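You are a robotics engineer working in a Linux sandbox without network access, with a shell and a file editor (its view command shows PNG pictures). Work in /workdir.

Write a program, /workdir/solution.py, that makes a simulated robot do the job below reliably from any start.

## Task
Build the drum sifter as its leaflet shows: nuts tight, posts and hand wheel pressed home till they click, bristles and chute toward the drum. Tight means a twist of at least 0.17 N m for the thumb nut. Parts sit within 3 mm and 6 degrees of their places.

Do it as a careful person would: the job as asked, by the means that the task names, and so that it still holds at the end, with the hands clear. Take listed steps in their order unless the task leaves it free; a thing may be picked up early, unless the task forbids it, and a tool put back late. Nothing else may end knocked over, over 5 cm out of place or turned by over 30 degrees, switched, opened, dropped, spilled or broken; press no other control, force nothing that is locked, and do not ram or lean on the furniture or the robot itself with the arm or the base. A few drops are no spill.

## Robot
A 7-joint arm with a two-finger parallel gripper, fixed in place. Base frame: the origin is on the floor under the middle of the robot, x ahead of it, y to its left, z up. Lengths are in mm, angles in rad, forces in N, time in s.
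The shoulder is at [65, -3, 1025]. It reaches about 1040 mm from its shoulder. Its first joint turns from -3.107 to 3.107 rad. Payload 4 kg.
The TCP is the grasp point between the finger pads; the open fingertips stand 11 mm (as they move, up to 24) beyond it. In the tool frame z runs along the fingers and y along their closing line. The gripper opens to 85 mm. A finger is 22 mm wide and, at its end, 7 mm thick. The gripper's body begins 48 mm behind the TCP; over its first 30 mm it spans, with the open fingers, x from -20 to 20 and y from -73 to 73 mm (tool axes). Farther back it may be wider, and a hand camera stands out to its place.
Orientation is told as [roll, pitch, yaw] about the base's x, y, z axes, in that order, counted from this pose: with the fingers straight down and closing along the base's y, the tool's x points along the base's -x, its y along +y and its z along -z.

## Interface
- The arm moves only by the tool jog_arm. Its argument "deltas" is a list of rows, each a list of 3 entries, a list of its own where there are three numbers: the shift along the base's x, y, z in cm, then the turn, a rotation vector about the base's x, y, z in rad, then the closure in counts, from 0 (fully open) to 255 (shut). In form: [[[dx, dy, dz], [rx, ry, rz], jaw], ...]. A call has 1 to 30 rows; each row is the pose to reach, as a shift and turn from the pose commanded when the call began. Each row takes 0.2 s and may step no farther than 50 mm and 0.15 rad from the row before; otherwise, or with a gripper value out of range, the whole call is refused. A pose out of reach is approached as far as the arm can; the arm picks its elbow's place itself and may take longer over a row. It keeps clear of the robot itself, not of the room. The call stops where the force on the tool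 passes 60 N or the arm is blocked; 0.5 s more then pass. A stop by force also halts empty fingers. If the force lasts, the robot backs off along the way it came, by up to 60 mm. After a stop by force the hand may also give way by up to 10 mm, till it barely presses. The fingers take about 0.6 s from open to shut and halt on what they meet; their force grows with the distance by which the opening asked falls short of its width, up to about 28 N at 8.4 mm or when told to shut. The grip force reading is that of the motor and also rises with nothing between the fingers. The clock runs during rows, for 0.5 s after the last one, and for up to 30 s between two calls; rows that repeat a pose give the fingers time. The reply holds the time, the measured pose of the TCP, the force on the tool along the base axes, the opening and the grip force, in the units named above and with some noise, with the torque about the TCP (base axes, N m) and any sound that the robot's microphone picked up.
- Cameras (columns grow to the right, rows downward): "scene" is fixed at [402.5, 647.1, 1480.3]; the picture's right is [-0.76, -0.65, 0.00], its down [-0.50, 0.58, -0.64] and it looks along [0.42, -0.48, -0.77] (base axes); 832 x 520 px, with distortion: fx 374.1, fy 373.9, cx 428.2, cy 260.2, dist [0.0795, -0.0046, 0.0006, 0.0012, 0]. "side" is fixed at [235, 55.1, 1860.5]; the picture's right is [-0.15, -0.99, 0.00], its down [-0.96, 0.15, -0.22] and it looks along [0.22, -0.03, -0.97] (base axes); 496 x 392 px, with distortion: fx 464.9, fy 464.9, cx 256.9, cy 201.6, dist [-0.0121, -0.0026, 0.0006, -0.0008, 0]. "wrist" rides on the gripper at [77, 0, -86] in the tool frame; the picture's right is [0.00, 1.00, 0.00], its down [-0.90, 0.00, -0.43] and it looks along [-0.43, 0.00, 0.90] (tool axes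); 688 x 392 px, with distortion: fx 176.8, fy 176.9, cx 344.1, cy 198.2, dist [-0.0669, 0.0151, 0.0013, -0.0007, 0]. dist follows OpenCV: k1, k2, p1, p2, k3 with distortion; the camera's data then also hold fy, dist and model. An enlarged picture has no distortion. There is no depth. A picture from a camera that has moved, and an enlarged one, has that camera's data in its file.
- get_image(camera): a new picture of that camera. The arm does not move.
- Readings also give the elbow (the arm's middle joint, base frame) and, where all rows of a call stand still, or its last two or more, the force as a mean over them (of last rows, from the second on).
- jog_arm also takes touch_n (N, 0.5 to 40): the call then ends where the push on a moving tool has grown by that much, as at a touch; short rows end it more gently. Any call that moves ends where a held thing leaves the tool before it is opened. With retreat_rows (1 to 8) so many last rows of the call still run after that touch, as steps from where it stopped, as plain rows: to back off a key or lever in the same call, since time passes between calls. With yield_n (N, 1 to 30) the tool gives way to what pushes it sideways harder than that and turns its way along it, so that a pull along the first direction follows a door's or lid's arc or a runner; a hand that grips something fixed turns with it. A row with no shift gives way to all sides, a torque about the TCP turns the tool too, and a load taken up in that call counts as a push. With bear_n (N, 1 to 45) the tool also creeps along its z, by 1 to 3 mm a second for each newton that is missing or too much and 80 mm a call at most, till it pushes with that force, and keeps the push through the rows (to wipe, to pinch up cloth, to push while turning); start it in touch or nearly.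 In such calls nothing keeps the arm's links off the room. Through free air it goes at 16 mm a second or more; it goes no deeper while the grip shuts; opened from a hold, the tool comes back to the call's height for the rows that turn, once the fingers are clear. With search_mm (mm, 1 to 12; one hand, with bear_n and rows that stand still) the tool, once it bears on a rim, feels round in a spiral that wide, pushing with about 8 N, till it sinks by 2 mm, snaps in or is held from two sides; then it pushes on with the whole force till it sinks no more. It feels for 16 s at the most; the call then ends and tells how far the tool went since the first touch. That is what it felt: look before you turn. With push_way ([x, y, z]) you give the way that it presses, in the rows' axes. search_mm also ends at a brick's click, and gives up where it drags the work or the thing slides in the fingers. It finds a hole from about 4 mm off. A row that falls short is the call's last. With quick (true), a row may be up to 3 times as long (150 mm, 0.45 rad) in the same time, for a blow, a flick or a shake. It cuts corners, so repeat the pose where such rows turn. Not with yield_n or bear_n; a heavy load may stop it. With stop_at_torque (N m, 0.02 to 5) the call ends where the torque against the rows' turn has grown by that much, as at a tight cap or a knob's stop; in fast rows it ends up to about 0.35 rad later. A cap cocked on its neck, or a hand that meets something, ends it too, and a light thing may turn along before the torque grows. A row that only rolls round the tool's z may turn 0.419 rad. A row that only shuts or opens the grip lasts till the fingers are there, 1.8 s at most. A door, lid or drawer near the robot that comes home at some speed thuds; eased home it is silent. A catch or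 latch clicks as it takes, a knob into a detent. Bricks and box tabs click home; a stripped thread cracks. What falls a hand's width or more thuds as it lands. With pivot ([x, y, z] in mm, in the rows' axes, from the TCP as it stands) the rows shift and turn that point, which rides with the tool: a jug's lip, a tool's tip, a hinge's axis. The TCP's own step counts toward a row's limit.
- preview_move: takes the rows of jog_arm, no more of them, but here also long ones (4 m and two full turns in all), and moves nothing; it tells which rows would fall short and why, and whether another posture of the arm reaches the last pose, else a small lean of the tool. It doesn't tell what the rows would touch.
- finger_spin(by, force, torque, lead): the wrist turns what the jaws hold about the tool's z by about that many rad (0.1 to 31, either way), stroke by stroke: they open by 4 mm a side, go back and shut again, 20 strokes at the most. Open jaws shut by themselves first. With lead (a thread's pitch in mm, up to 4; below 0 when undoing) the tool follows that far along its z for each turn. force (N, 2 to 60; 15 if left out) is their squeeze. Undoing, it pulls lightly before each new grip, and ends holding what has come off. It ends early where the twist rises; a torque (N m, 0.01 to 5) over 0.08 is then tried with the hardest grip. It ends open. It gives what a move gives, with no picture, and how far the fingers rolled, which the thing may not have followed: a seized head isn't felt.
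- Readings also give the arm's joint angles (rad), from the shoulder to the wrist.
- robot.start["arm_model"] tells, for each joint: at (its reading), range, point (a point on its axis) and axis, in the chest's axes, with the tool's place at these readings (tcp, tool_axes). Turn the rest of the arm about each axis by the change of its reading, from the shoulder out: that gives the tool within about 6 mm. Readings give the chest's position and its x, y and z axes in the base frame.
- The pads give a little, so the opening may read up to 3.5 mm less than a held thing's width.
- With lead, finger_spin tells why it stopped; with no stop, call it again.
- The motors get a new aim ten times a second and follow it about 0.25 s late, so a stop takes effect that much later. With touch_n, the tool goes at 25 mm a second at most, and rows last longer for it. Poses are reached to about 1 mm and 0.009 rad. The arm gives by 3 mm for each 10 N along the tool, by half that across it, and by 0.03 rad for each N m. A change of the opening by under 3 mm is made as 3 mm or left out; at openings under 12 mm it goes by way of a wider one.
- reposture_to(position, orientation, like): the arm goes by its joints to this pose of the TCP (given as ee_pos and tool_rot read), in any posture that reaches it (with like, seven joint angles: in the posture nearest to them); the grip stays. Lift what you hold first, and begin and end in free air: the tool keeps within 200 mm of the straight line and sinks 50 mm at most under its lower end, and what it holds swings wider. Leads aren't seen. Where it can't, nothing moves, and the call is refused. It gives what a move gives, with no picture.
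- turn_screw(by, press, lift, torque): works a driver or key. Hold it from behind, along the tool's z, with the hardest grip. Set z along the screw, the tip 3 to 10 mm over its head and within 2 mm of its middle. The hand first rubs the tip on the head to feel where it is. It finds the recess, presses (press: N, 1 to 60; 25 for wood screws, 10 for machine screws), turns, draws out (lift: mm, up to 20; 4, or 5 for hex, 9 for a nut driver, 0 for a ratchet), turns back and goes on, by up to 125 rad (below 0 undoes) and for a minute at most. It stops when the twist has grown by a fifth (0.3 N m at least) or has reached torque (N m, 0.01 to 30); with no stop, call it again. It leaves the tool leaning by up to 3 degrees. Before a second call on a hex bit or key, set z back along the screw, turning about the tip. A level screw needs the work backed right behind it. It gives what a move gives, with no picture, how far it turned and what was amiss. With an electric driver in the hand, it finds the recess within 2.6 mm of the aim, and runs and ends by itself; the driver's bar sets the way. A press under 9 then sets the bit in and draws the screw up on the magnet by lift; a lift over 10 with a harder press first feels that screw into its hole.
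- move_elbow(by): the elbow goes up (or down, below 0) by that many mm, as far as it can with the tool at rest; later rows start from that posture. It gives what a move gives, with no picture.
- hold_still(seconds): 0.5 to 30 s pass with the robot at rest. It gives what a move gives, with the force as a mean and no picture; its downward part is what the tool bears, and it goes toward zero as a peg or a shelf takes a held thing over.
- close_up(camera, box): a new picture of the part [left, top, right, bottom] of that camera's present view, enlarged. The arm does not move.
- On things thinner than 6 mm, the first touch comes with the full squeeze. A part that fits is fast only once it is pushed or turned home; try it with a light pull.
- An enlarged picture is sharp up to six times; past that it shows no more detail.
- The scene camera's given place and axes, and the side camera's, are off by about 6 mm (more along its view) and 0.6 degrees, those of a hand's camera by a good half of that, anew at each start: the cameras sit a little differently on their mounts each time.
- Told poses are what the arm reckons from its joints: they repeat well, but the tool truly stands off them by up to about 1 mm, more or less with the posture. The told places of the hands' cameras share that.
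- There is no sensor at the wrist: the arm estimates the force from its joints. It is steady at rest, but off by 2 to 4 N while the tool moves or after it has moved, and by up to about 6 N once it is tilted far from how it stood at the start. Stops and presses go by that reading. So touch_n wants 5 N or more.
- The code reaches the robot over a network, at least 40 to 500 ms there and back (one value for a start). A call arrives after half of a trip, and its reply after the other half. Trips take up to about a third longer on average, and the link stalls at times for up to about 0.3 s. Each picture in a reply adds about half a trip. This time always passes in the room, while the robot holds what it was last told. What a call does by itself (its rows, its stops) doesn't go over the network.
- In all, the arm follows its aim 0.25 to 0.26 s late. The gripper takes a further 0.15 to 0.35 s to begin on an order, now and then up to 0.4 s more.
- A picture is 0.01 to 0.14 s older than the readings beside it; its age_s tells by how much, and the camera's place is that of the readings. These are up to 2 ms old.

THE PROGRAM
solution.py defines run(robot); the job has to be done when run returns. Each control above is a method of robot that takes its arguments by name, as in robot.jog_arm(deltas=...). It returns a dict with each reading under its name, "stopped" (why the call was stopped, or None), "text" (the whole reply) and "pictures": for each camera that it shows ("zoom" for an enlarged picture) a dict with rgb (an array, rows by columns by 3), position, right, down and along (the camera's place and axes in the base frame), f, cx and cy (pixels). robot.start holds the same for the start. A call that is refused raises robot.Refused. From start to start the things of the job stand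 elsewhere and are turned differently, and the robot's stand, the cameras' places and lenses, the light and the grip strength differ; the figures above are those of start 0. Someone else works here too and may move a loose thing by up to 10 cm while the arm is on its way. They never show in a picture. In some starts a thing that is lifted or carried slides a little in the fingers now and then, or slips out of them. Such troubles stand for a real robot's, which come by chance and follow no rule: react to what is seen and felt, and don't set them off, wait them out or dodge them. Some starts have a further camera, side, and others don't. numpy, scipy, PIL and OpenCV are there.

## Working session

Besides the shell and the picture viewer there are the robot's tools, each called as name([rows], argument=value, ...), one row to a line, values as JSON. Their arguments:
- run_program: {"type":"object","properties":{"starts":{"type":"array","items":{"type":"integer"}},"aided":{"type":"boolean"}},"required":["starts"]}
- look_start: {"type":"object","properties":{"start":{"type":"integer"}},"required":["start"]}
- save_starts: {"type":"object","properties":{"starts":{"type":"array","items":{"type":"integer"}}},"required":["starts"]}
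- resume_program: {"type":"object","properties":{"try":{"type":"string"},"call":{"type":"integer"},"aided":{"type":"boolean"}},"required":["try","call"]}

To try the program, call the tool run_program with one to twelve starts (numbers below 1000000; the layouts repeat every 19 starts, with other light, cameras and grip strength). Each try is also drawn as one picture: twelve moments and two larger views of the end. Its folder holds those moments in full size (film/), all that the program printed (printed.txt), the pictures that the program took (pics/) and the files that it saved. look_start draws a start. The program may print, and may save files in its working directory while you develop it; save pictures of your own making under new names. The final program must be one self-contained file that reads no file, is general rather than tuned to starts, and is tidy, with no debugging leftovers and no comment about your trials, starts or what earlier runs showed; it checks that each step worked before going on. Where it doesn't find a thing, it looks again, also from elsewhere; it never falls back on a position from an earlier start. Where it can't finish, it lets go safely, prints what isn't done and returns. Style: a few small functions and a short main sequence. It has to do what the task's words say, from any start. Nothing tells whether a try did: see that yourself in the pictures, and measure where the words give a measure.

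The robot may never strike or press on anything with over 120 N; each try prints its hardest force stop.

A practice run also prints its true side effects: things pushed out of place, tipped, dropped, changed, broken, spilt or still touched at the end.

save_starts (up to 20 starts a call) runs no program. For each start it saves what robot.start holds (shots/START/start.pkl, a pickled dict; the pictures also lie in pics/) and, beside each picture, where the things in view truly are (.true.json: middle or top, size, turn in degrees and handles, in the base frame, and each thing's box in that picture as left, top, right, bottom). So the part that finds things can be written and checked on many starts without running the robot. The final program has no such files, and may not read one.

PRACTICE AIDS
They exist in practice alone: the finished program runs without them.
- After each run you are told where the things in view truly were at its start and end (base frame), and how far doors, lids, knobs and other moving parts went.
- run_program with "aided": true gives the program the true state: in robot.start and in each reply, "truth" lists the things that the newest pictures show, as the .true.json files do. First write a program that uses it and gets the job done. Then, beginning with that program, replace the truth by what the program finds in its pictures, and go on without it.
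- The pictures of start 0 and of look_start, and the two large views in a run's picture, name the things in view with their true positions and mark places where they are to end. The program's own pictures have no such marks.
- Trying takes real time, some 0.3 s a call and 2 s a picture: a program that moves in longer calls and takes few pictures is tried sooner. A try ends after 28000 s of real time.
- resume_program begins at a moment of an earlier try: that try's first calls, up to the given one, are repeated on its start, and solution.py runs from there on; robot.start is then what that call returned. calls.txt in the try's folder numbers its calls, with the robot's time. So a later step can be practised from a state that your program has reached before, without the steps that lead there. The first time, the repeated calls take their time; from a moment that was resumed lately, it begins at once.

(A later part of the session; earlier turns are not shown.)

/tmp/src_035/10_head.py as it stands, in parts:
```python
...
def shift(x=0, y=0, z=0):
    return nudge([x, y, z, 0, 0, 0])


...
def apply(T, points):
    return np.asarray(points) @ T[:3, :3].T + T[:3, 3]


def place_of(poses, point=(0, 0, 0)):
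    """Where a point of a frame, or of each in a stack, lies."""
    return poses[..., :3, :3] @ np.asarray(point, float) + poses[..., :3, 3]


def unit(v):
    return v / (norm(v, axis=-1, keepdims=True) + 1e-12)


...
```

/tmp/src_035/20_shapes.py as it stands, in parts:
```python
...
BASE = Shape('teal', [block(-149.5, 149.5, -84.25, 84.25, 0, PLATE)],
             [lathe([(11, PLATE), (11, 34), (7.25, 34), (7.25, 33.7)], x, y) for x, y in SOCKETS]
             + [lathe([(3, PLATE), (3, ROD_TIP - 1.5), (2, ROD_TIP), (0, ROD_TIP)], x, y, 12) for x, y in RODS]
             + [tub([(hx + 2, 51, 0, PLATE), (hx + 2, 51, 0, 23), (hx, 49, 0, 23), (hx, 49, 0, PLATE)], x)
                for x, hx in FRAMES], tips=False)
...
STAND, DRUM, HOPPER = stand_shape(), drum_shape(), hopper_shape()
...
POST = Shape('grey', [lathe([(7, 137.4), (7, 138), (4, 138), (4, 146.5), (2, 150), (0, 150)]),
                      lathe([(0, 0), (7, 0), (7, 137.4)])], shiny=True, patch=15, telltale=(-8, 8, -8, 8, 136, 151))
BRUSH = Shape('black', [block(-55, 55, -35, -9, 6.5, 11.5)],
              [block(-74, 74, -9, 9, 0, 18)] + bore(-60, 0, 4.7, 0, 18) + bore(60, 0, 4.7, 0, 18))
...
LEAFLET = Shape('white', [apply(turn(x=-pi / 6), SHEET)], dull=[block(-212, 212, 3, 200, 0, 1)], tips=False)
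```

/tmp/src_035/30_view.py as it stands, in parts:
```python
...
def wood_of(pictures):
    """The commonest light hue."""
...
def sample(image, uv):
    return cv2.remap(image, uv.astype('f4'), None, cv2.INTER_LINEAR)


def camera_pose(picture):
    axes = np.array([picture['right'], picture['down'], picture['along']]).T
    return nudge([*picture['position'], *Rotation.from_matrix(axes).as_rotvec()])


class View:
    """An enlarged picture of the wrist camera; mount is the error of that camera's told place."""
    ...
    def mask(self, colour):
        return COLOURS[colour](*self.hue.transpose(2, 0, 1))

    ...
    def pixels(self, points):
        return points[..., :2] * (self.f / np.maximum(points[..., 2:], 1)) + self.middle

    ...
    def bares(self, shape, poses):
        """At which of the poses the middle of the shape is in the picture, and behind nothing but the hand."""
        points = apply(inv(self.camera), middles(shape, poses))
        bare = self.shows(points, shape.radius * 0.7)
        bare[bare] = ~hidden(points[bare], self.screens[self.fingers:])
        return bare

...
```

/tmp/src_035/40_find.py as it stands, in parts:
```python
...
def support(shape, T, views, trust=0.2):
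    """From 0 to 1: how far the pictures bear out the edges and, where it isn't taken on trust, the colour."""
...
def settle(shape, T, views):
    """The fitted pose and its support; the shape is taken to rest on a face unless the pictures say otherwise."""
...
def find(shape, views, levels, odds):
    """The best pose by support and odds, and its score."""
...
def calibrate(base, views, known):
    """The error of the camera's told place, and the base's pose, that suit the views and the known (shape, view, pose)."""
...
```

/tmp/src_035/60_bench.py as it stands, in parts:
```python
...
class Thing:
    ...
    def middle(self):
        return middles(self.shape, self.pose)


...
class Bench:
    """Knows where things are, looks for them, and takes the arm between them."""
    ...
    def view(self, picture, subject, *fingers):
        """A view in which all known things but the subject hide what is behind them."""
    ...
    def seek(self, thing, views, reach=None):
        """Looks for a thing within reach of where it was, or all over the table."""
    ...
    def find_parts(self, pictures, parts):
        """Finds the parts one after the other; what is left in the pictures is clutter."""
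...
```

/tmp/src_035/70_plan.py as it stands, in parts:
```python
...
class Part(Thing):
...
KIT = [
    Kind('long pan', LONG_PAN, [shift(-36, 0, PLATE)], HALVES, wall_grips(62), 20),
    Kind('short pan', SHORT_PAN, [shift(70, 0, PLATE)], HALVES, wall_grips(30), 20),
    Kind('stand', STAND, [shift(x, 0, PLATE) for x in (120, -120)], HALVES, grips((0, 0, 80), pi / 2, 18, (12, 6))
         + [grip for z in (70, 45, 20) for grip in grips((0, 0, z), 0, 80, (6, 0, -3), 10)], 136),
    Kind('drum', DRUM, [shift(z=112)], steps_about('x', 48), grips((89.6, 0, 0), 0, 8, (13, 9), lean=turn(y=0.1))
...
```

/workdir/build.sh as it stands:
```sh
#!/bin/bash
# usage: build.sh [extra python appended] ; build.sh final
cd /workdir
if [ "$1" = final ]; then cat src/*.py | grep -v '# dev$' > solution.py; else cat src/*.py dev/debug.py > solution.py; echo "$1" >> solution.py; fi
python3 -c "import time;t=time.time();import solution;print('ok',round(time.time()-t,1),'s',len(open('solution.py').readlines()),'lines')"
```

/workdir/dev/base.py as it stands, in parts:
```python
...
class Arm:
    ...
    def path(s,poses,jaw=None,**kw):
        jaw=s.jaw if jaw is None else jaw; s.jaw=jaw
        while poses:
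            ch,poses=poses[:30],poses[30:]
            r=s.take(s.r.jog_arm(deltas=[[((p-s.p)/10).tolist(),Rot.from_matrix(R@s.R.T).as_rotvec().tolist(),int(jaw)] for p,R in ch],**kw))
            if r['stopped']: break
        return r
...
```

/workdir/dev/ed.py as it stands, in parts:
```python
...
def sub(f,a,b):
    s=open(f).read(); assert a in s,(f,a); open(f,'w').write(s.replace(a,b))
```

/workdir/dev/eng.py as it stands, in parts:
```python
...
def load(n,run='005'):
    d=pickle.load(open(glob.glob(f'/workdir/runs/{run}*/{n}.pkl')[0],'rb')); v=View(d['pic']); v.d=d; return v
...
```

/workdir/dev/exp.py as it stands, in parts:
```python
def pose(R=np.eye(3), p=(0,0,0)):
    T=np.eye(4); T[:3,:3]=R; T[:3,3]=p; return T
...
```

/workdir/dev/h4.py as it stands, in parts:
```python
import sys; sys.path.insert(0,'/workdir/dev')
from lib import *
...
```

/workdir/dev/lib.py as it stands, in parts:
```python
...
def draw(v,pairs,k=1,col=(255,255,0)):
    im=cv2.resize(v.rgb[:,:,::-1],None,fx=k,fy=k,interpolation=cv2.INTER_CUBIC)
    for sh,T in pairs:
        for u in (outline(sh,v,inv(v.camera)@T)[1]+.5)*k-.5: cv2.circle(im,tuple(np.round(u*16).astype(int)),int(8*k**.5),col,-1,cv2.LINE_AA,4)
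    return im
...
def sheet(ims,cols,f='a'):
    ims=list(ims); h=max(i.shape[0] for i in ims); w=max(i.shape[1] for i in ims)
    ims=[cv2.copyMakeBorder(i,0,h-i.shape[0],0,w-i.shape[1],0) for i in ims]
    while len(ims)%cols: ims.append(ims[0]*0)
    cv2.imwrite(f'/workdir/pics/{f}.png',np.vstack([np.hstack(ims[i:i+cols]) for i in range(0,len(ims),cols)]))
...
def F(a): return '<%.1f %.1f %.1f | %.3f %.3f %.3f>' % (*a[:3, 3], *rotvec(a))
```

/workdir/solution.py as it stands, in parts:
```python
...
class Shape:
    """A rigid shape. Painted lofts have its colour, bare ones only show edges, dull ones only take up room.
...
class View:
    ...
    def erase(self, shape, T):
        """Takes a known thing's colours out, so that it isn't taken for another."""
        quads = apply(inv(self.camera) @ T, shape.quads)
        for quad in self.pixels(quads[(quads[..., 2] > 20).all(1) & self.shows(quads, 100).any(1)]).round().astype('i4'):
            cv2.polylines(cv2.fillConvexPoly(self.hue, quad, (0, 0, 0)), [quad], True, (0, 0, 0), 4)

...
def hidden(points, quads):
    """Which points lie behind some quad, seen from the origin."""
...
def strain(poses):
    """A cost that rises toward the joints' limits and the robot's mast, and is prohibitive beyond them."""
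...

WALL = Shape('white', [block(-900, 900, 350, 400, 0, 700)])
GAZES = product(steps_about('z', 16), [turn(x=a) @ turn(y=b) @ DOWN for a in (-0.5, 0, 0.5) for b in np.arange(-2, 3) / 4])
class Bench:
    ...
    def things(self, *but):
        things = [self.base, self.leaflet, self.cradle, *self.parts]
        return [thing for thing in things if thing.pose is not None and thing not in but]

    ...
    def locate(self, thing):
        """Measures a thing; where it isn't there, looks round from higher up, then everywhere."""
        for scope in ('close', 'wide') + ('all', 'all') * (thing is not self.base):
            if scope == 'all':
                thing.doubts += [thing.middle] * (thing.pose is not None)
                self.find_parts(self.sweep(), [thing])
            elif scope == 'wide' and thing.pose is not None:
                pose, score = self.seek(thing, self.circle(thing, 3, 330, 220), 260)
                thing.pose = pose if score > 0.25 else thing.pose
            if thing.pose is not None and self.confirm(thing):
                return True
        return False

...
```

View /workdir/runs/035_start301/film.png

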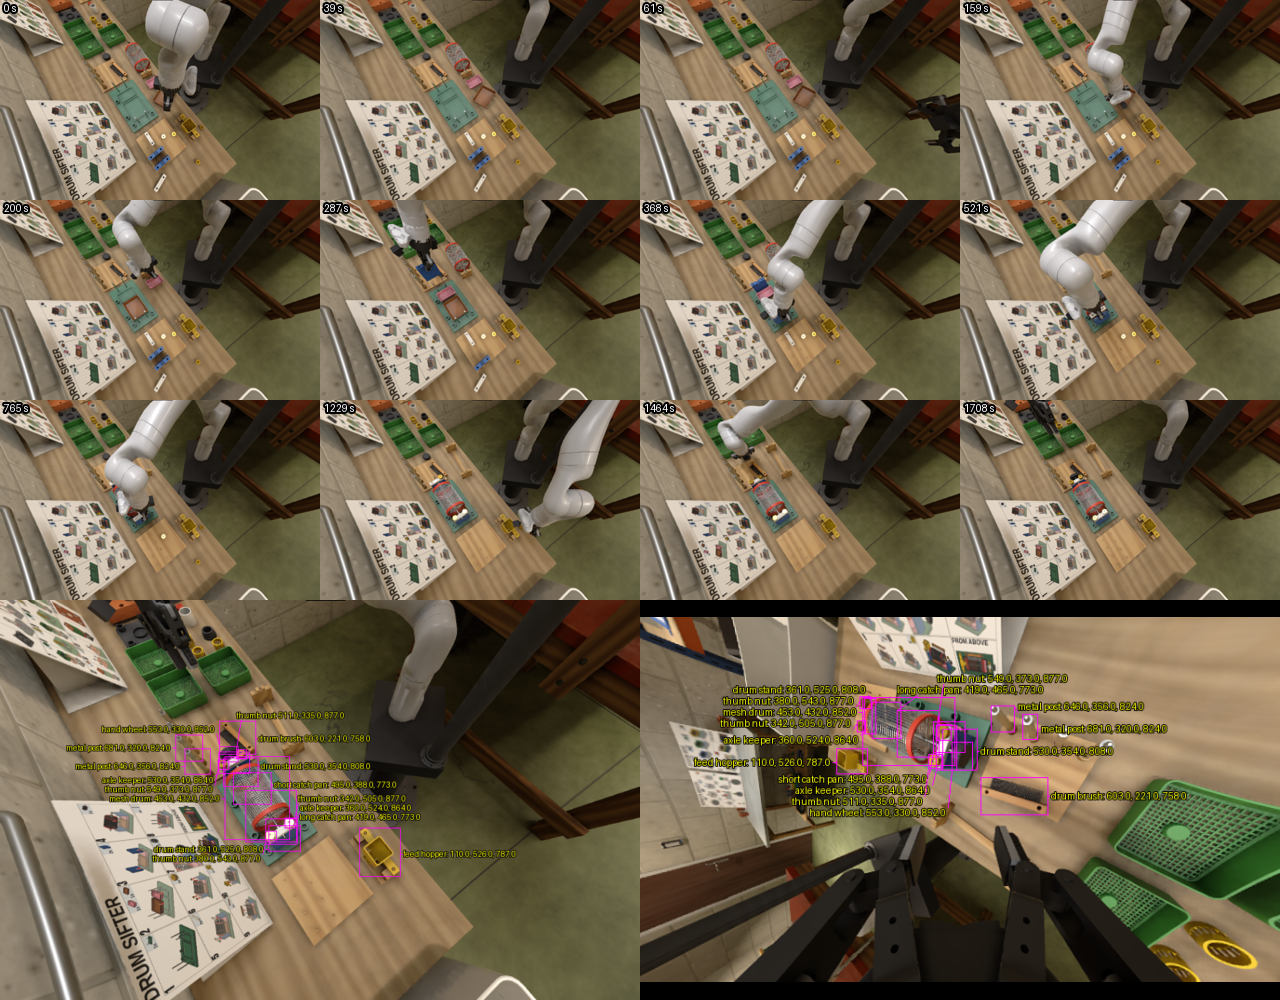

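```bash
cd /workdir && ls runs/035_start301/pics | grep png | tr '\n' ' ' | tail -c 1500; echo; sed -n 395,430p runs/035_start301/calls.txt | tr '\n' ';'; echo; sed -n 470,547p runs/035_start301/calls.txt | grep -n close_up | tr '\n' ';'; cat runs/035_start301/pics/595_zoom.json; ls dev; cat dev/rs.py
```

```text
.png 230_zoom.png 236_zoom.png 238_zoom.png 241_zoom.png 243_zoom.png 246_zoom.png 254_zoom.png 255_zoom.png 257_zoom.png 258_zoom.png 267_zoom.png 270_zoom.png 272_zoom.png 274_zoom.png 277_zoom.png 284_zoom.png 285_zoom.png 287_zoom.png 288_zoom.png 295_zoom.png 297_zoom.png 299_zoom.png 302_zoom.png 306_zoom.png 312_zoom.png 313_zoom.png 315_zoom.png 316_zoom.png 334_zoom.png 337_zoom.png 340_zoom.png 346_zoom.png 347_zoom.png 349_zoom.png 350_zoom.png 368_zoom.png 370_zoom.png 373_zoom.png 379_zoom.png 380_zoom.png 382_zoom.png 383_zoom.png 400_zoom.png 402_zoom.png 406_zoom.png 413_zoom.png 414_zoom.png 416_zoom.png 417_zoom.png 434_zoom.png 436_zoom.png 439_zoom.png 447_zoom.png 448_zoom.png 450_zoom.png 451_zoom.png 461_zoom.png 463_zoom.png 466_zoom.png 468_zoom.png 470_zoom.png 472_zoom.png 474_zoom.png 477_zoom.png 479_zoom.png 481_zoom.png 483_zoom.png 487_zoom.png 490_zoom.png 493_zoom.png 496_zoom.png 499_zoom.png 501_zoom.png 503_zoom.png 505_zoom.png 507_zoom.png 509_zoom.png 511_zoom.png 513_zoom.png 515_zoom.png 517_zoom.png 519_zoom.png 521_zoom.png 523_zoom.png 525_zoom.png 527_zoom.png 530_zoom.png 534_zoom.png 536_zoom.png 539_zoom.png 542_zoom.png 544_zoom.png 546_zoom.png 549_zoom.png 552_zoom.png 555_zoom.png 558_zoom.png 561_zoom.png 563_zoom.png 565_zoom.png 567_zoom.png 569_zoom.png 571_zoom.png 573_zoom.png 575_zoom.png 577_zoom.png 579_zoom.png 581_zoom.png 583_zoom.png 585_zoom.png 587_zoom.png 590_zoom.png 592_zoom.png 595_zoom.png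 597_zoom.png 
395 1469.2 s jog_arm;396 1470.6 s move_elbow;397 1476.3 s jog_arm;398 1476.4 s close_up;399 1476.7 s close_up;400 1478.7 s jog_arm;401 1478.8 s close_up;402 1479.1 s close_up;403 1480.5 s jog_arm;404 1483.4 s jog_arm;405 1486.6 s jog_arm;406 1487.6 s jog_arm;407 1488.8 s jog_arm;408 1490.1 s jog_arm;409 1491.7 s jog_arm;410 1493.8 s move_elbow;411 1496.5 s jog_arm;412 1496.6 s close_up;413 1502.0 s jog_arm;414 1502.1 s close_up;415 1504.6 s move_elbow;416 1507.3 s jog_arm;417 1507.5 s close_up;418 1512.0 s jog_arm;419 1512.2 s close_up;420 1515.6 s jog_arm;421 1515.7 s close_up;422 1521.0 s jog_arm;423 1521.2 s close_up;424 1525.7 s jog_arm;425 1525.9 s close_up;426 1528.5 s jog_arm;427 1534.7 s jog_arm;428 1534.8 s close_up;429 1536.7 s jog_arm;430 1536.9 s close_up;
2:471 1581.9 s close_up;4:473 1583.8 s close_up;6:475 1585.6 s close_up;8:477 1587.4 s close_up;11:480 1591.5 s close_up;15:484 1610.2 s close_up;17:486 1614.2 s close_up;20:489 1623.0 s close_up;22:491 1625.8 s close_up;24:493 1627.8 s close_up;26:495 1629.8 s close_up;29:498 1633.0 s close_up;32:501 1636.1 s close_up;35:504 1639.8 s close_up;38:507 1643.5 s close_up;41:510 1652.1 s close_up;43:512 1654.7 s close_up;45:514 1656.6 s close_up;47:516 1658.4 s close_up;49:518 1660.2 s close_up;51:520 1662.1 s close_up;53:522 1663.9 s close_up;55:524 1665.9 s close_up;57:526 1667.7 s close_up;59:528 1669.6 s close_up;61:530 1671.6 s close_up;63:532 1673.5 s close_up;65:534 1675.4 s close_up;67:536 1677.2 s close_up;70:539 1680.5 s close_up;72:541 1683.1 s close_up;75:544 1701.0 s close_up;77:546 1705.0 s close_up;{"position": [616.1, 365.7, 1014.9], "right": [0.9254, 0.3788, -0.0049], "down": [0.2935, -0.7088, 0.6415], "along": [0.2397, -0.5951, -0.7671], "f": 271.9, "cx": 341.2, "cy": 328.2, "age_s":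 0.115}bad.py
base.py
bh.py
c1.py
c2.py
c3.py
c4.py
c5.py
c6.py
c7.py
cal.pkl
cal0.npy
ce.py
colors.pkl
colors.py
cr.py
debug.py
ed.py
eng.py
exp.py
far.py
far2.py
flip.py
g1.py
gap.py
gc2.py
gcase.py
gu.py
h1.py
h2.py
h3.py
h4.py
h4.sh
h5.py
k2.py
k3.py
kin.py
lib.py
m1.py
m2.py
m3.py
mh.py
mont.py
ortho.py
pa.py
par.sh
pb.py
pics.py
pl.py
plall.sh
q.py
q2.py
q3.py
q4.py
q5.py
q6.py
rel.py
rs.py
run.py
sh.py
su.py
sv.py
t1.py
t10.py
t2.py
t3.py
t4.py
t5.py
t6.py
t7.py
t8.py
t9.py
wt.py
# rs.py RUN:k[:reach] k ... : seek again on saved views
from lib import *
ims=[]
for a in sys.argv[1:]:
    w=a.split(':')
    if w[0][0]=='0' and '_' in w[0]: r=w.pop(0)
    d=case(r,int(w[0])); S=survey(r); b=Bench(None); b.base.pose,b.leaflet.pose,b.table=S['base'],S['leaflet'],S['base'][2,3]
    k=[k for k in KIT if k.name==d['name']][0]; p=Part(k,k.places[0]); p.pose=d['was']
    T,s=b.seek(p,d['views'],float(w[1]) if w[1:] else p.shape.radius+40)
    old=max(d['found'],key=lambda f:f[1])
    print(r,w[0],'old %.2f'%old[1],'new %.2f'%s,(middles(p.shape,T)).round(),'low %.1f'%(lowest(p.shape,T)-b.table),'up %.2f'%T[2,2],flush=True)
    ims.append(label(cv2.resize(draw(d['views'][0],[(p.shape,T)]),(375,214),interpolation=cv2.INTER_AREA),w[0]+' %.2f'%s))
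sheet(ims,4)
```

```bash
cd /workdir && cat dev/lib.py | head -80; python3 - <<'E'
import cv2,numpy as np
ks=[461,463,466,468,470,472,474,534,536,595,597,451]
ims=[]
for k in ks:
    im=cv2.imread(f'runs/035_start301/pics/{k}_zoom.png'); im=cv2.resize(im,(500,285),interpolation=cv2.INTER_AREA)
    cv2.putText(im,str(k),(3,20),0,.7,(0,255,0),2); ims.append(im)
cv2.imwrite('pics/a.png',np.vstack([np.hstack(ims[i:i+3]) for i in range(0,12,3)]))
E
```

```text
import glob,pickle,json,time,sys
for _f in sorted(glob.glob('/workdir/src/*.py')): exec(compile(open(_f).read(),_f,'exec'))
np.set_printoptions(precision=3,suppress=True,linewidth=170)
D=pi/180
def log(*a): pass
log_hold=log_found=log_path=log
import os
os.system('rm -f /workdir/pics/a.png')
def survey_of(s,mount=np.eye(4)):
    d=pickle.load(open(f'/workdir/sv/{s}.pkl','rb')); P=[v['pic'] for v in d['views']]; w=wood_of(P); return [View(p,mount,w) for p in P]
def truth_of(s):
    T={}
    for f in glob.glob(f'/workdir/shots/{s%19}/pics/*.true.json'):
        for t in json.load(open(f))['things']: T[(t['name'],tuple(t['centre']))]=t
    return [T[k] for k in sorted(T)]
NAMES={'long catch pan':LONG_PAN,'short catch pan':SHORT_PAN,'drum stand':STAND,'axle keeper':KEEPER,'mesh drum':DRUM,'drum brush':BRUSH,'feed hopper':HOPPER,'thumb nut':NUT,'hand wheel':WHEEL,'metal post':POST}
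def draw(v,pairs,k=1,col=(255,255,0)):
    im=cv2.resize(v.rgb[:,:,::-1],None,fx=k,fy=k,interpolation=cv2.INTER_CUBIC)
    for sh,T in pairs:
        for u in (outline(sh,v,inv(v.camera)@T)[1]+.5)*k-.5: cv2.circle(im,tuple(np.round(u*16).astype(int)),int(8*k**.5),col,-1,cv2.LINE_AA,4)
    return im
def crop(v,sh,T,size=(330,260),kmax=4,pad=30):
    uv=np.clip(v.pixels(apply(inv(v.camera)@T,sh.corners)),0,v.rgb.shape[1::-1]); c=(uv.max(0)+uv.min(0))/2; ext=np.ptp(uv,axis=0)+pad
    k=min(size[0]/ext[0],size[1]/ext[1],kmax); return cv2.getRectSubPix(draw(v,[(sh,T)],k),size,tuple(c*k))
def label(im,t): cv2.putText(im,t,(3,14),0,.45,(0,0,0),3); cv2.putText(im,t,(3,14),0,.45,(255,255,255),1); return im
def sheet(ims,cols,f='a'):
    ims=list(ims); h=max(i.shape[0] for i in ims); w=max(i.shape[1] for i in ims)
    ims=[cv2.copyMakeBorder(i,0,h-i.shape[0],0,w-i.shape[1],0) for i in ims]
    while len(ims)%cols: ims.append(ims[0]*0)
    cv2.imwrite(f'/workdir/pics/{f}.png',np.vstack([np.hstack(ims[i:i+cols]) for i in range(0,len(ims),cols)]))
KINDS={k.name:k.shape for k in KIT}; KINDS['base']=BASE
def unslim(d,wood):
    v=View(dict(rgb=d['rgb'],f=d['f'],cx=d['middle'][0],cy=d['middle'][1],position=d['told'][:3,3],right=d['told'][:3,0],down=d['told'][:3,1],along=d['told'][:3,2]),inv(d['told'])@d['camera'],wood)
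    v.screens=d['screens'].astype(float); v.fingers=d.get('fingers',len(hand(18).walls)); return v
def survey(r): return pickle.load(open(f'/workdir/runs/{r}/survey.pkl','rb'))
def case(r,k):
    d=pickle.load(open(f'/workdir/runs/{r}/v{k:03d}.pkl','rb')); w=survey(r)['wood']; d['views']=[unslim(v,w) for v in d['views']]; d['shape']=KINDS[d['name']]; return d
def F(a): return '<%.1f %.1f %.1f | %.3f %.3f %.3f>' % (*a[:3, 3], *rotvec(a))
```

View /workdir/pics/a.png

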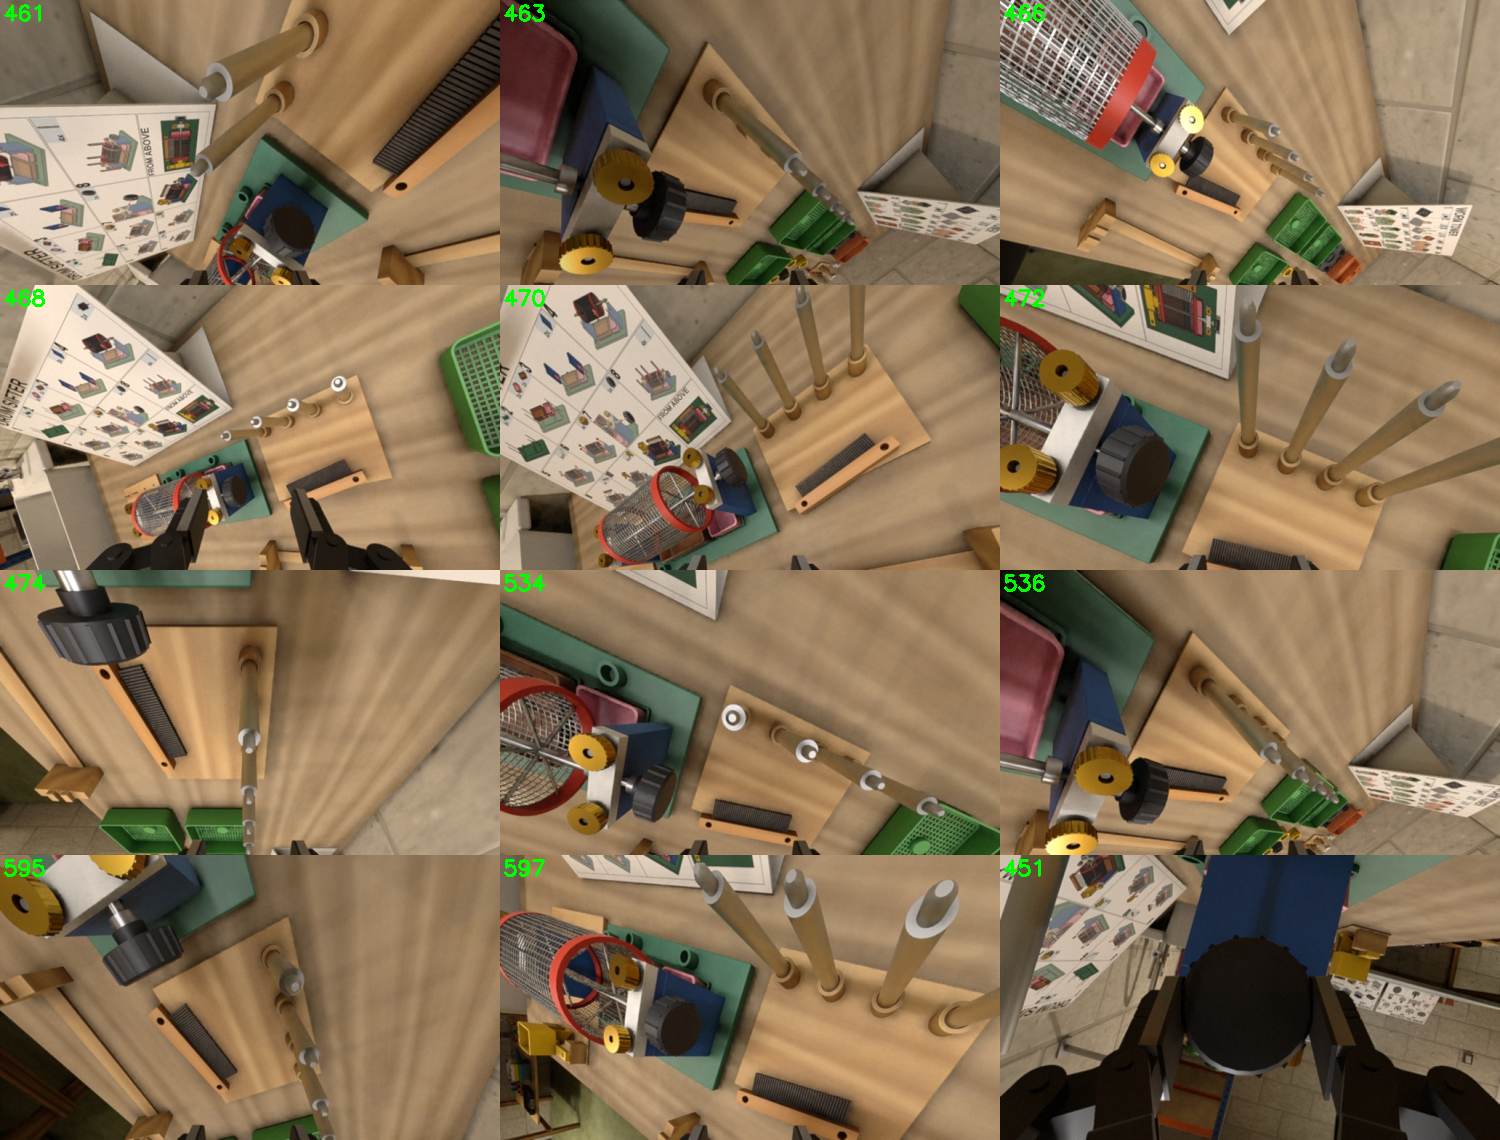

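```bash
cd /workdir && ls runs/035_start301/pics | grep png | head -40 | tr '\n' ' '; cat > dev/rp.py <<'E'
# replay helpers for runs of the final build
from lib import *
from PIL import Image
def pic(run,k):
    d=json.load(open(f'/workdir/runs/{run}/pics/{k:03d}_zoom.json')); d['rgb']=np.array(Image.open(f'/workdir/runs/{run}/pics/{k:03d}_zoom.png').convert('RGB')); return d
def zooms(run): return sorted(int(os.path.basename(f)[:3]) for f in glob.glob(f'/workdir/runs/{run}/pics/*_zoom.png'))
def bench_of(run):
    f=f'/workdir/runs/{run}/bench.pkl'
    ks=zooms(run); P=[pic(run,k) for k in ks[:24]]; b=Bench(None); b.wood=wood_of(P)
    if os.path.exists(f):
        b.mount,b.base.pose,b.leaflet.pose=pickle.load(open(f,'rb')); b.table=b.base.pose[2,3]; return b,P
    views=[View(p,np.eye(4),b.wood) for p in P]
    base,score=find(BASE,views,np.arange(690,800,10),lambda poses:poses[:,2,2]>0)
    views=[v for v in views if v.bares(BASE,base[None])[0]]
    b.mount,b.base.pose=calibrate(base,views,[]); b.table=b.base.pose[2,3]
    b.leaflet.pose=find(LEAFLET,[b.view(p,b.leaflet) for p in P],[b.table+3],lambda poses:(norm(place_of(poses)-place_of(base),axis=1)<400)&(poses[:,:3,1]@base[:3,1]>0.95))[0]
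    close=[b.view(pic(run,k),b.base) for k in ks[24:30]]
    b.mount,b.base.pose=calibrate(b.base.pose,close+views[::3],[]); b.table=b.base.pose[2,3]
    pickle.dump((b.mount,b.base.pose,b.leaflet.pose),open(f,'wb'))
    return b,P
E
cat > dev/p1.py <<'E'
from rp import *
run='035_start301'
b,P=bench_of(run); print(F(b.base.pose),F(b.mount),b.wood)
b.parts=[Part(k,p) for k in KIT for p in k.places]
for p in b.parts:
    if p.shape not in (POST,BRUSH,HOPPER): p.mounted=True; p.pose=b.base.pose@p.place
post=[p for p in b.parts if p.shape is POST][0]
ims=[]
for ks in [(461,463),(472,474),(534,536),(595,597)]:
    views=[b.view(pic(run,k),post) for k in ks]
    for xy in [(646,356),(681,320),(716,285)]:
        T,s=settle(POST,shift(*xy,749),views)
        print(ks,xy,F(T),'%.2f'%s,['%.2f/%.2f'%(support(POST,T,[v]),support(POST,T,[v],1)) for v in views])
    for v in views:
        im=draw(v,[(POST,shift(646,356,749))]); im[v.mask('grey')]=(255,0,255); ims.append(cv2.resize(im,(500,285)))
        for xy in [(646,356),(681,320)]:
            uv=v.pixels(apply(inv(v.camera)@shift(*xy,749),[[5.5*np.cos(a),5.5*np.sin(a),138] for a in np.arange(8)*pi/4]))
            print('   hue',np.median(sample(v.hue.astype('f4'),uv[None])[0],0))
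sheet(ims,3)
E
cd dev && time python3 p1.py
```

```text
000_scene.png 000_side.png 000_wrist.png 004_zoom.png 006_zoom.png 008_zoom.png 011_zoom.png 014_zoom.png 018_zoom.png 021_zoom.png 025_zoom.png 029_zoom.png 032_zoom.png 034_zoom.png 037_zoom.png 039_zoom.png 041_zoom.png 044_zoom.png 046_zoom.png 048_zoom.png 051_zoom.png 053_zoom.png 055_zoom.png 058_zoom.png 060_zoom.png 062_zoom.png 065_zoom.png 069_zoom.png 072_zoom.png 074_zoom.png 078_zoom.png 081_zoom.png 083_zoom.png 084_zoom.png 087_zoom.png 089_zoom.png 094_zoom.png 103_zoom.png 104_zoom.png 106_zoom.png <445.8 437.7 739.2 | -0.000 0.000 -0.785> <0.1 -3.0 -0.2 | -0.001 0.003 -0.004> [0.192 0.282 4.812]
(461, 463) (646, 356) <646.5 355.6 748.3 | 0.000 -0.000 -0.008> 0.48 ['0.33/0.62', '0.60/0.64']
(461, 463) (681, 320) <681.8 319.8 748.2 | -0.000 0.000 0.016> 0.56 ['0.56/0.73', '0.50/0.50']
(461, 463) (716, 285) <712.7 283.9 749.5 | -0.016 0.024 0.000> 0.49 ['0.00/0.00', '0.52/0.54']
   hue [0. 0. 0.]
   hue [-0.14  -0.216  0.101]
   hue [-0.143 -0.218 -0.041]
   hue [-0.129 -0.171 -0.188]
(472, 474) (646, 356) <645.8 355.9 748.6 | -0.000 -0.000 0.000> 0.42 ['0.25/0.52', '0.56/0.65']
(472, 474) (681, 320) <681.3 320.6 748.8 | -0.000 0.000 -0.013> 0.53 ['0.49/0.62', '0.53/0.57']
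(472, 474) (716, 285) <712.1 283.7 748.9 | -0.011 0.032 0.006> 0.53 ['0.52/0.63', '0.56/0.57']
   hue [0. 0. 0.]
   hue [-0.138 -0.203  0.033]
   hue [-0.133 -0.211  0.185]
   hue [-0.133 -0.202  0.075]
(534, 536) (646, 356) <646.3 355.7 748.3 | 0.000 0.000 0.015> 0.63 ['0.56/0.78', '0.63/0.68']
(534, 536) (681, 320) <681.7 320.4 748.5 | 0.000 -0.000 -0.003> 0.59 ['0.61/0.75', '0.52/0.55']
(534, 536) (716, 285) <717.1 285.2 748.9 | 0.000 -0.000 -0.004> 0.64 ['0.75/0.78', '0.46/0.50']
   hue [-0.171 -0.266  0.631]
   hue [-0.161 -0.249  0.55 ]
   hue [-0.138 -0.208  0.152]
   hue [-0.134 -0.18  -0.036]
(595, 597) (646, 356) <646.3 355.9 748.4 | -0.000 -0.000 -0.006> 0.44 ['0.45/0.64', '0.39/0.68']
(595, 597) (681, 320) <681.8 320.5 748.7 | 0.000 0.000 0.002> 0.58 ['0.54/0.60', '0.57/0.73']
(595, 597) (716, 285) <717.1 285.1 748.9 | 0.000 0.000 0.012> 0.55 ['0.60/0.61', '0.45/0.76']
   hue [-0.06  -0.065 -0.511]
   hue [-0.12  -0.177 -0.087]
   hue [0. 0. 0.]
   hue [-0.15  -0.231  0.234]
real	0m17.719s
user	0m22.422s
sys	0m0.567s
```

View /workdir/pics/a.png

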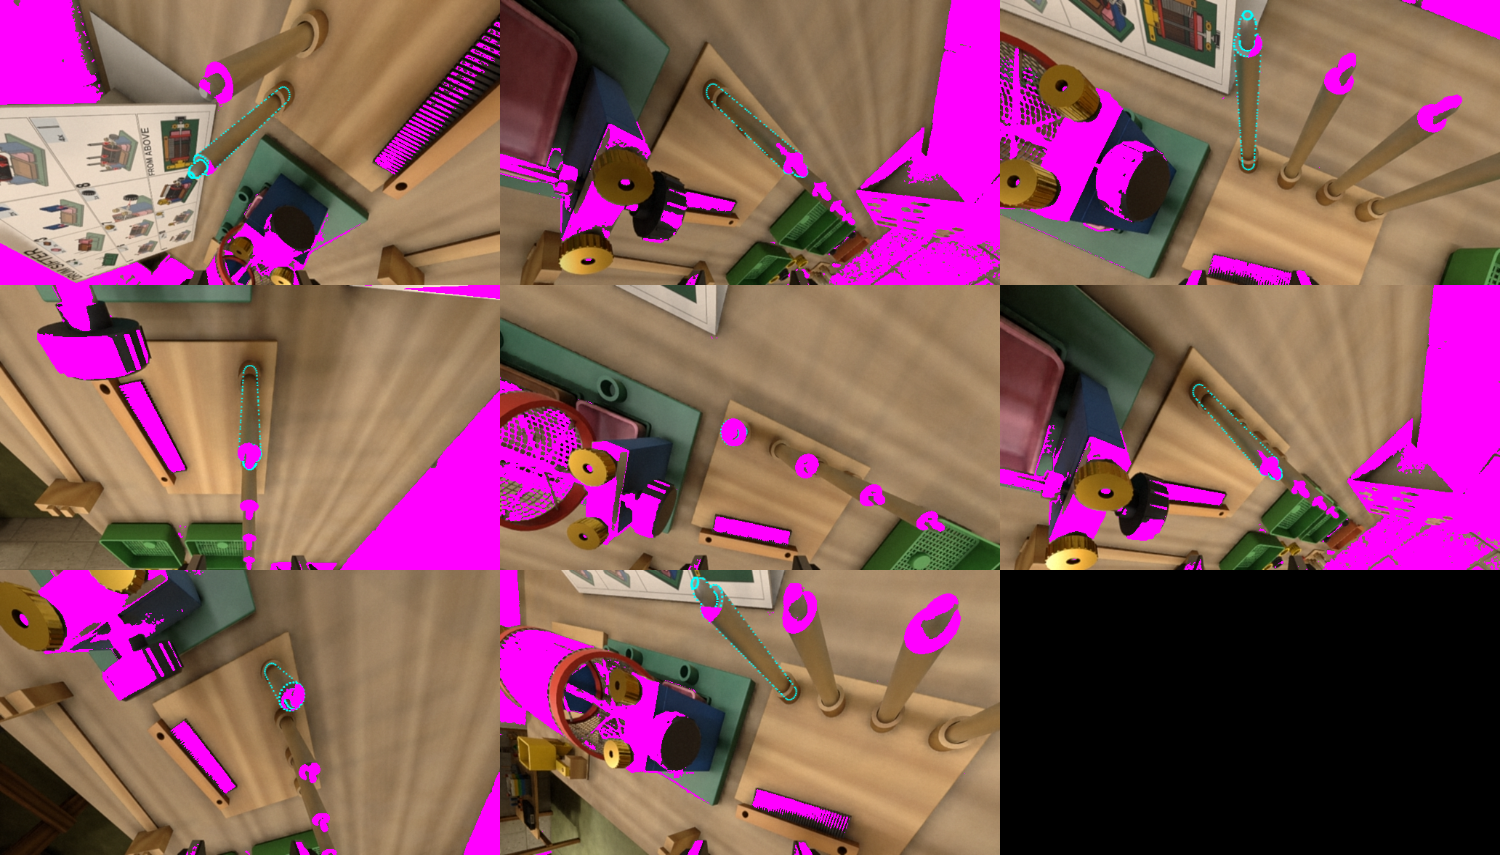

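```bash
cd /workdir && cat > dev/p2.py <<'E'
from rp import *
run='035_start301'
def aim(ks):
    A=np.zeros((3,3));B=np.zeros(3)
    for k in ks:
        p=pic(run,k); h,w=p['rgb'].shape[:2]; C=camera_pose(p); d=unit(C[:3,:3]@[(w/2-p['cx'])/p['f'],(h/2-p['cy'])/p['f'],1]); M=np.eye(3)-np.outer(d,d); A+=M;B+=M@C[:3,3]
    return np.linalg.solve(A,B)
for ks in [(461,463),(466,468,470),(472,474),(534,536),(595,597)]: print(ks,aim(ks))
b,P=bench_of(run); P=P[:24]
for seed in range(int(sys.argv[1]),int(sys.argv[1])+2):
    RANDOM=np.random.default_rng(seed)
    b.parts=[Part(k,p) for k in KIT for p in k.places]
    b.find_parts(P,sorted(b.parts,key=lambda part:-part.shape.radius*(part.shape is not POST)))
    print(seed,[ (p.middle.round().tolist(),round(p.pose[2,2],2)) for p in b.parts if p.shape is POST],flush=True)
E
cd dev && nproc && (for s in 0 2 4; do python3 p2.py $s > /tmp/p2_$s.txt & done; wait); cat /tmp/p2_0.txt; tail -qn2 /tmp/p2_2.txt /tmp/p2_4.txt
```

```text
2
(461, 463) [637.132 347.548 842.684]
(466, 468, 470) [637.883 340.494 829.474]
(472, 474) [650.174 341.312 822.88 ]
(534, 536) [656.776 353.514 838.021]
(595, 597) [629.078 321.981 833.85 ]
0 [([646.0, 356.0, 823.0], np.float64(1.0)), ([681.0, 320.0, 823.0], np.float64(1.0)), ([717.0, 285.0, 823.0], np.float64(1.0)), ([752.0, 250.0, 823.0], np.float64(1.0))]
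1 [([646.0, 356.0, 823.0], np.float64(1.0)), ([717.0, 285.0, 823.0], np.float64(1.0)), ([752.0, 250.0, 823.0], np.float64(1.0)), ([681.0, 320.0, 823.0], np.float64(1.0))]
2 [([646.0, 356.0, 823.0], np.float64(1.0)), ([681.0, 320.0, 823.0], np.float64(1.0)), ([717.0, 285.0, 823.0], np.float64(1.0)), ([752.0, 250.0, 823.0], np.float64(1.0))]
3 [([646.0, 356.0, 823.0], np.float64(1.0)), ([717.0, 285.0, 823.0], np.float64(1.0)), ([752.0, 250.0, 823.0], np.float64(1.0)), ([681.0, 320.0, 823.0], np.float64(1.0))]
4 [([646.0, 356.0, 823.0], np.float64(1.0)), ([681.0, 320.0, 823.0], np.float64(1.0)), ([717.0, 285.0, 823.0], np.float64(1.0)), ([752.0, 250.0, 823.0], np.float64(1.0))]
5 [([646.0, 356.0, 823.0], np.float64(1.0)), ([717.0, 285.0, 823.0], np.float64(1.0)), ([752.0, 250.0, 823.0], np.float64(1.0)), ([681.0, 320.0, 823.0], np.float64(1.0))]
```

```bash
cd /workdir && cat > dev/p3.py <<'E'
from rp import *
run='035_start301'
b,P=bench_of(run)
b.parts=[Part(k,p) for k in KIT for p in k.places]
for p in b.parts:
    if p.shape not in (POST,BRUSH,HOPPER): p.mounted=True; p.pose=b.base.pose@p.place
posts=[p for p in b.parts if p.shape is POST]
for p,xy in zip(posts,[(646,356),(681.5,320),(717,285),(752,250)]): p.pose=shift(*xy,748.5)
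post=posts[0]
ims=[]
for ks in [(461,463),(466,468,470),(472,474),(534,536),(595,597)]:
    views=[b.view(pic(run,k),post) for k in ks]
    T,s=b.seek(post,views,POST.radius+40)
    print(ks,F(T),'%.2f'%s,['%.2f/%.2f'%(support(POST,post.pose,[v]),support(POST,post.pose,[v],1)) for v in views])
    for v in views:
        im=draw(v,[(POST,T)]); im[v.mask('grey')]=(255,0,255); ims.append(cv2.resize(im,(375,214)))
sheet(ims,4)
E
cd dev && time python3 p3.py
```

```text
(461, 463) <646.5 355.6 748.3 | 0.000 -0.000 -0.008> 0.31 ['0.28/0.52', '0.22/0.61']
(466, 468, 470) <645.7 355.3 748.7 | 0.000 0.000 0.004> 0.77 ['0.50/0.50', '0.61/0.61', '0.61/0.61']
(472, 474) <645.8 355.9 748.6 | -0.000 -0.000 0.000> 0.28 ['0.27/0.56', '0.22/0.58']
(534, 536) <646.3 355.7 748.3 | 0.000 0.000 0.015> 0.56 ['0.46/0.64', '0.46/0.70']
(595, 597) <646.3 355.9 748.4 | -0.000 -0.000 -0.006> 0.47 ['0.48/0.67', '0.29/0.52']
real	0m8.919s
user	0m12.594s
sys	0m0.204s
```

```bash
cd /workdir && cat dev/ed.py && grep -n "doubts" src/*.py && sed -n '/def view(self, picture, subject/,/def sweep/p' src/60_bench.py
```

```text
H,S,V,F,A,B,P,J=['/workdir/src/'+f for f in '10_head.py 20_shapes.py 30_view.py 40_find.py 50_arm.py 60_bench.py 70_plan.py 80_job.py'.split()]
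def sub(f,a,b):
    s=open(f).read(); assert a in s,(f,a); open(f,'w').write(s.replace(a,b))
src/40_find.py:163:    doubts = (norm(place_of(slips), axis=1) / 60) ** 2 + (norm(rotvec(slips), axis=1) / play) ** 2
src/40_find.py:164:    found = [(pose, sharpness(shape, pose, view) * odds) for pose, odds in zip(poses, np.r_[1, 0.91 / (1 + doubts[1:])])]
src/60_bench.py:60:        self.shape, self.pose, self.doubts, self.mounted = shape, None, [], False
src/60_bench.py:153:            if not (thing.mounted and subject.doubts and subject is self.base):
src/60_bench.py:223:        others = [other.middle for other in self.things(thing) if other.shape is shape] + thing.doubts
src/60_bench.py:276:                thing.doubts = []
src/60_bench.py:284:                thing.doubts += [thing.middle] * (thing.pose is not None)
src/60_bench.py:310:        self.base.doubts = [-UP]
src/60_bench.py:312:        self.base.doubts = []
    def view(self, picture, subject, *fingers):
        """A view in which all known things but the subject hide what is behind them."""
        view = View(picture, self.mount, self.wood, *fingers)
        for thing in self.things(subject):
            if not (thing.mounted and subject.doubts and subject is self.base):
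                view.screen(thing.shape, thing.pose)
            if thing is self.leaflet or thing.shape.colour == subject.shape.colour:
                view.erase(thing.shape, thing.pose)
        return view

    def glance(self, subject, point, radius):
        if self.held:
            self.held.pose = self.arm.pose @ self.hold
        return self.view(self.arm.picture(point, radius), subject, apply(self.arm.pose, hand(round(self.arm.width)).walls))

    def circle(self, subject, count, distance, radius):
        """Views of a thing from several sides."""
        point, eye, relief = subject.middle, place_of(self.arm.camera), self.relief()
        rays = np.array([[-np.sin(a), 0, np.cos(a)] for a in (-0.1, 0.3)])
        poses = shift(*point) @ product(GAZES, [shift(*-eye - distance * k * ray) for ray in rays for k in (1, 1.3, 1.7)])
        poses = poses[self.awkward(poses) < BAN]
        sights = place_of(poses, eye) - point
        hiders = np.concatenate([apply(thing.pose, thing.shape.walls) for thing in self.things(subject, self.held)])
        blocked = [hidden(point - spot[None], hiders - spot)[0] for spot in point + sights]
        cramped = relief.depths(poses, self.bulk(), [relief.wide])[0] > -20
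        costs = (strain(poses) + 5 * norm(sights, axis=1) / distance + 12 * np.array(blocked) + 2 * poses[:, 2, 2]
                 + 30 * (0.75 - unit(sights)[:, 2]).clip(0) + 100 * cramped)
        views = []
        for _ in range(count):
            best = np.argmin(costs + 0.5 * abs(posture(poses) - posture(self.arm.pose[None])).sum(1))
            self.travel(poses[best])
            views.append(self.glance(subject, point, radius))
            costs += 10 * np.exp((unit(sights) @ unit(sights[best]) - 1) / 0.12)
        return views

    def sweep(self):
```

```bash
cd /workdir && python3 - <<'E'
import sys; sys.path.insert(0,'/workdir/dev')
from ed import *
sub(B,'''    def view(self, picture, subject, *fingers):''','''    def lookalikes(self, subject):
        return [thing for thing in self.things(subject) if thing is self.leaflet or thing.shape.colour == subject.shape.colour]

    def view(self, picture, subject, *fingers):''')
sub(B,'''            if thing is self.leaflet or thing.shape.colour == subject.shape.colour:
                view.erase(thing.shape, thing.pose)
''','''        for thing in self.lookalikes(subject):
            view.erase(thing.shape, thing.pose)
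''')
sub(B,'''        return [thing for thing in self.things(subject) if thing is self.leaflet or thing.shape.colour == subject.shape.colour]
''','''        return [other for other in self.things(subject)
                if other is self.leaflet or other.shape.colour == subject.shape.colour]
''')
sub(B,'''    def circle(self, subject, count, distance, radius):
        """Views of a thing from several sides."""''','''    def spoilt(self, subject, eyes):
        """From which of the places the subject is hidden, or its top stands before a lookalike."""
        hiders, backdrop = (np.concatenate([np.zeros((0, 4, 3))] + [apply(other.pose, other.shape.walls) for other in others])
                            for others in (self.things(subject, self.held), self.lookalikes(subject)))
        middle, top = subject.middle, max(apply(subject.pose, subject.shape.paint), key=lambda point: point[2])
        return np.array([hidden(middle - eye[None], hiders - eye)[0] or hidden(9 * (top - eye[None]), backdrop - eye)[0]
                         for eye in eyes])

    def circle(self, subject, count, distance, radius):
        """Views of a thing from several sides."""''')
sub(B,'''        hiders = np.concatenate([apply(thing.pose, thing.shape.walls) for thing in self.things(subject, self.held)])
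        blocked = [hidden(point - spot[None], hiders - spot)[0] for spot in point + sights]
''','')
sub(B,'''        costs = (strain(poses) + 5 * norm(sights, axis=1) / distance + 12 * np.array(blocked) + 2 * poses[:, 2, 2]
                 + 30 * (0.75 - unit(sights)[:, 2]).clip(0) + 100 * cramped)''','''        costs = (strain(poses) + 5 * norm(sights, axis=1) / distance + 12 * self.spoilt(subject, point + sights)
                 + 2 * poses[:, 2, 2] + 30 * (0.75 - unit(sights)[:, 2]).clip(0) + 100 * cramped)''')
sub(B,'''if other.shape is shape] + thing.doubts
''','''if other.shape is shape] + thing.doubts * (not reach)
''')
sub(B,'''        """Measures a thing; where it isn't there, looks round from higher up, then everywhere."""
        for scope in ('close', 'wide') + ('all', 'all') * (thing is not self.base):
            if scope == 'all':
                thing.doubts += [thing.middle] * (thing.pose is not None)
''','''        """Measures a thing; where it isn't there, looks round from higher up, then all over the table."""
        for scope in ('close', 'wide') + ('elsewhere', 'elsewhere', 'anywhere') * (thing is not self.base):
            if scope in ('elsewhere', 'anywhere'):
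                thing.doubts = [*thing.doubts, thing.middle] if scope == 'elsewhere' and thing.pose is not None else []
''')
sub(B,'''        hiders, backdrop = (np.concatenate([np.zeros((0, 4, 3))] + [apply(other.pose, other.shape.walls) for other in others])
                            for others in (self.things(subject, self.held), self.lookalikes(subject)))
''','''        hiders, backdrop = walls_of(self.things(subject, self.held)), walls_of(self.lookalikes(subject))
''')
sub(B,'''WALL = Shape(''','''def walls_of(things):
    return np.concatenate([np.zeros((0, 4, 3))] + [apply(thing.pose, thing.shape.walls) for thing in things])


WALL = Shape(''')
E
./build.sh final; awk 'length>125' solution.py
cat > dev/p4.py <<'E'
from rp import *
run='035_start301'
b,P=bench_of(run)
b.parts=[Part(k,p) for k in KIT for p in k.places]
for p in b.parts:
    if p.shape not in (POST,BRUSH,HOPPER): p.mounted=True; p.pose=b.base.pose@p.place
posts=[p for p in b.parts if p.shape is POST]
for p,xy in zip(posts,[(646,356),(681.5,320),(717,285),(752,250)]): p.pose=shift(*xy,748.5)
post=posts[0]
ks=[461,463,466,468,470,472,474,534,536,595,597]
print(dict(zip(ks,b.spoilt(post,np.array([pic(run,k)['position'] for k in ks])).tolist())))
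t=time.time(); print(b.spoilt(post,post.middle+RANDOM.normal(size=(700,3))*100+[0,0,200]).mean(),time.time()-t)
b.leaflet.pose=None; print(b.spoilt(b.base,post.middle+RANDOM.normal(size=(70,3))*100+[0,0,200]).mean())
E
cd dev; python3 p4.py
```

```text
ok 2.3 s 1482 lines
{461: True, 463: True, 466: False, 468: False, 470: False, 472: True, 474: True, 534: False, 536: True, 595: False, 597: True}
0.13 0.20240211486816406
0.6
```

```bash
cd /workdir && ./build.sh ''
```

```text
ok 2.0 s 1602 lines
```

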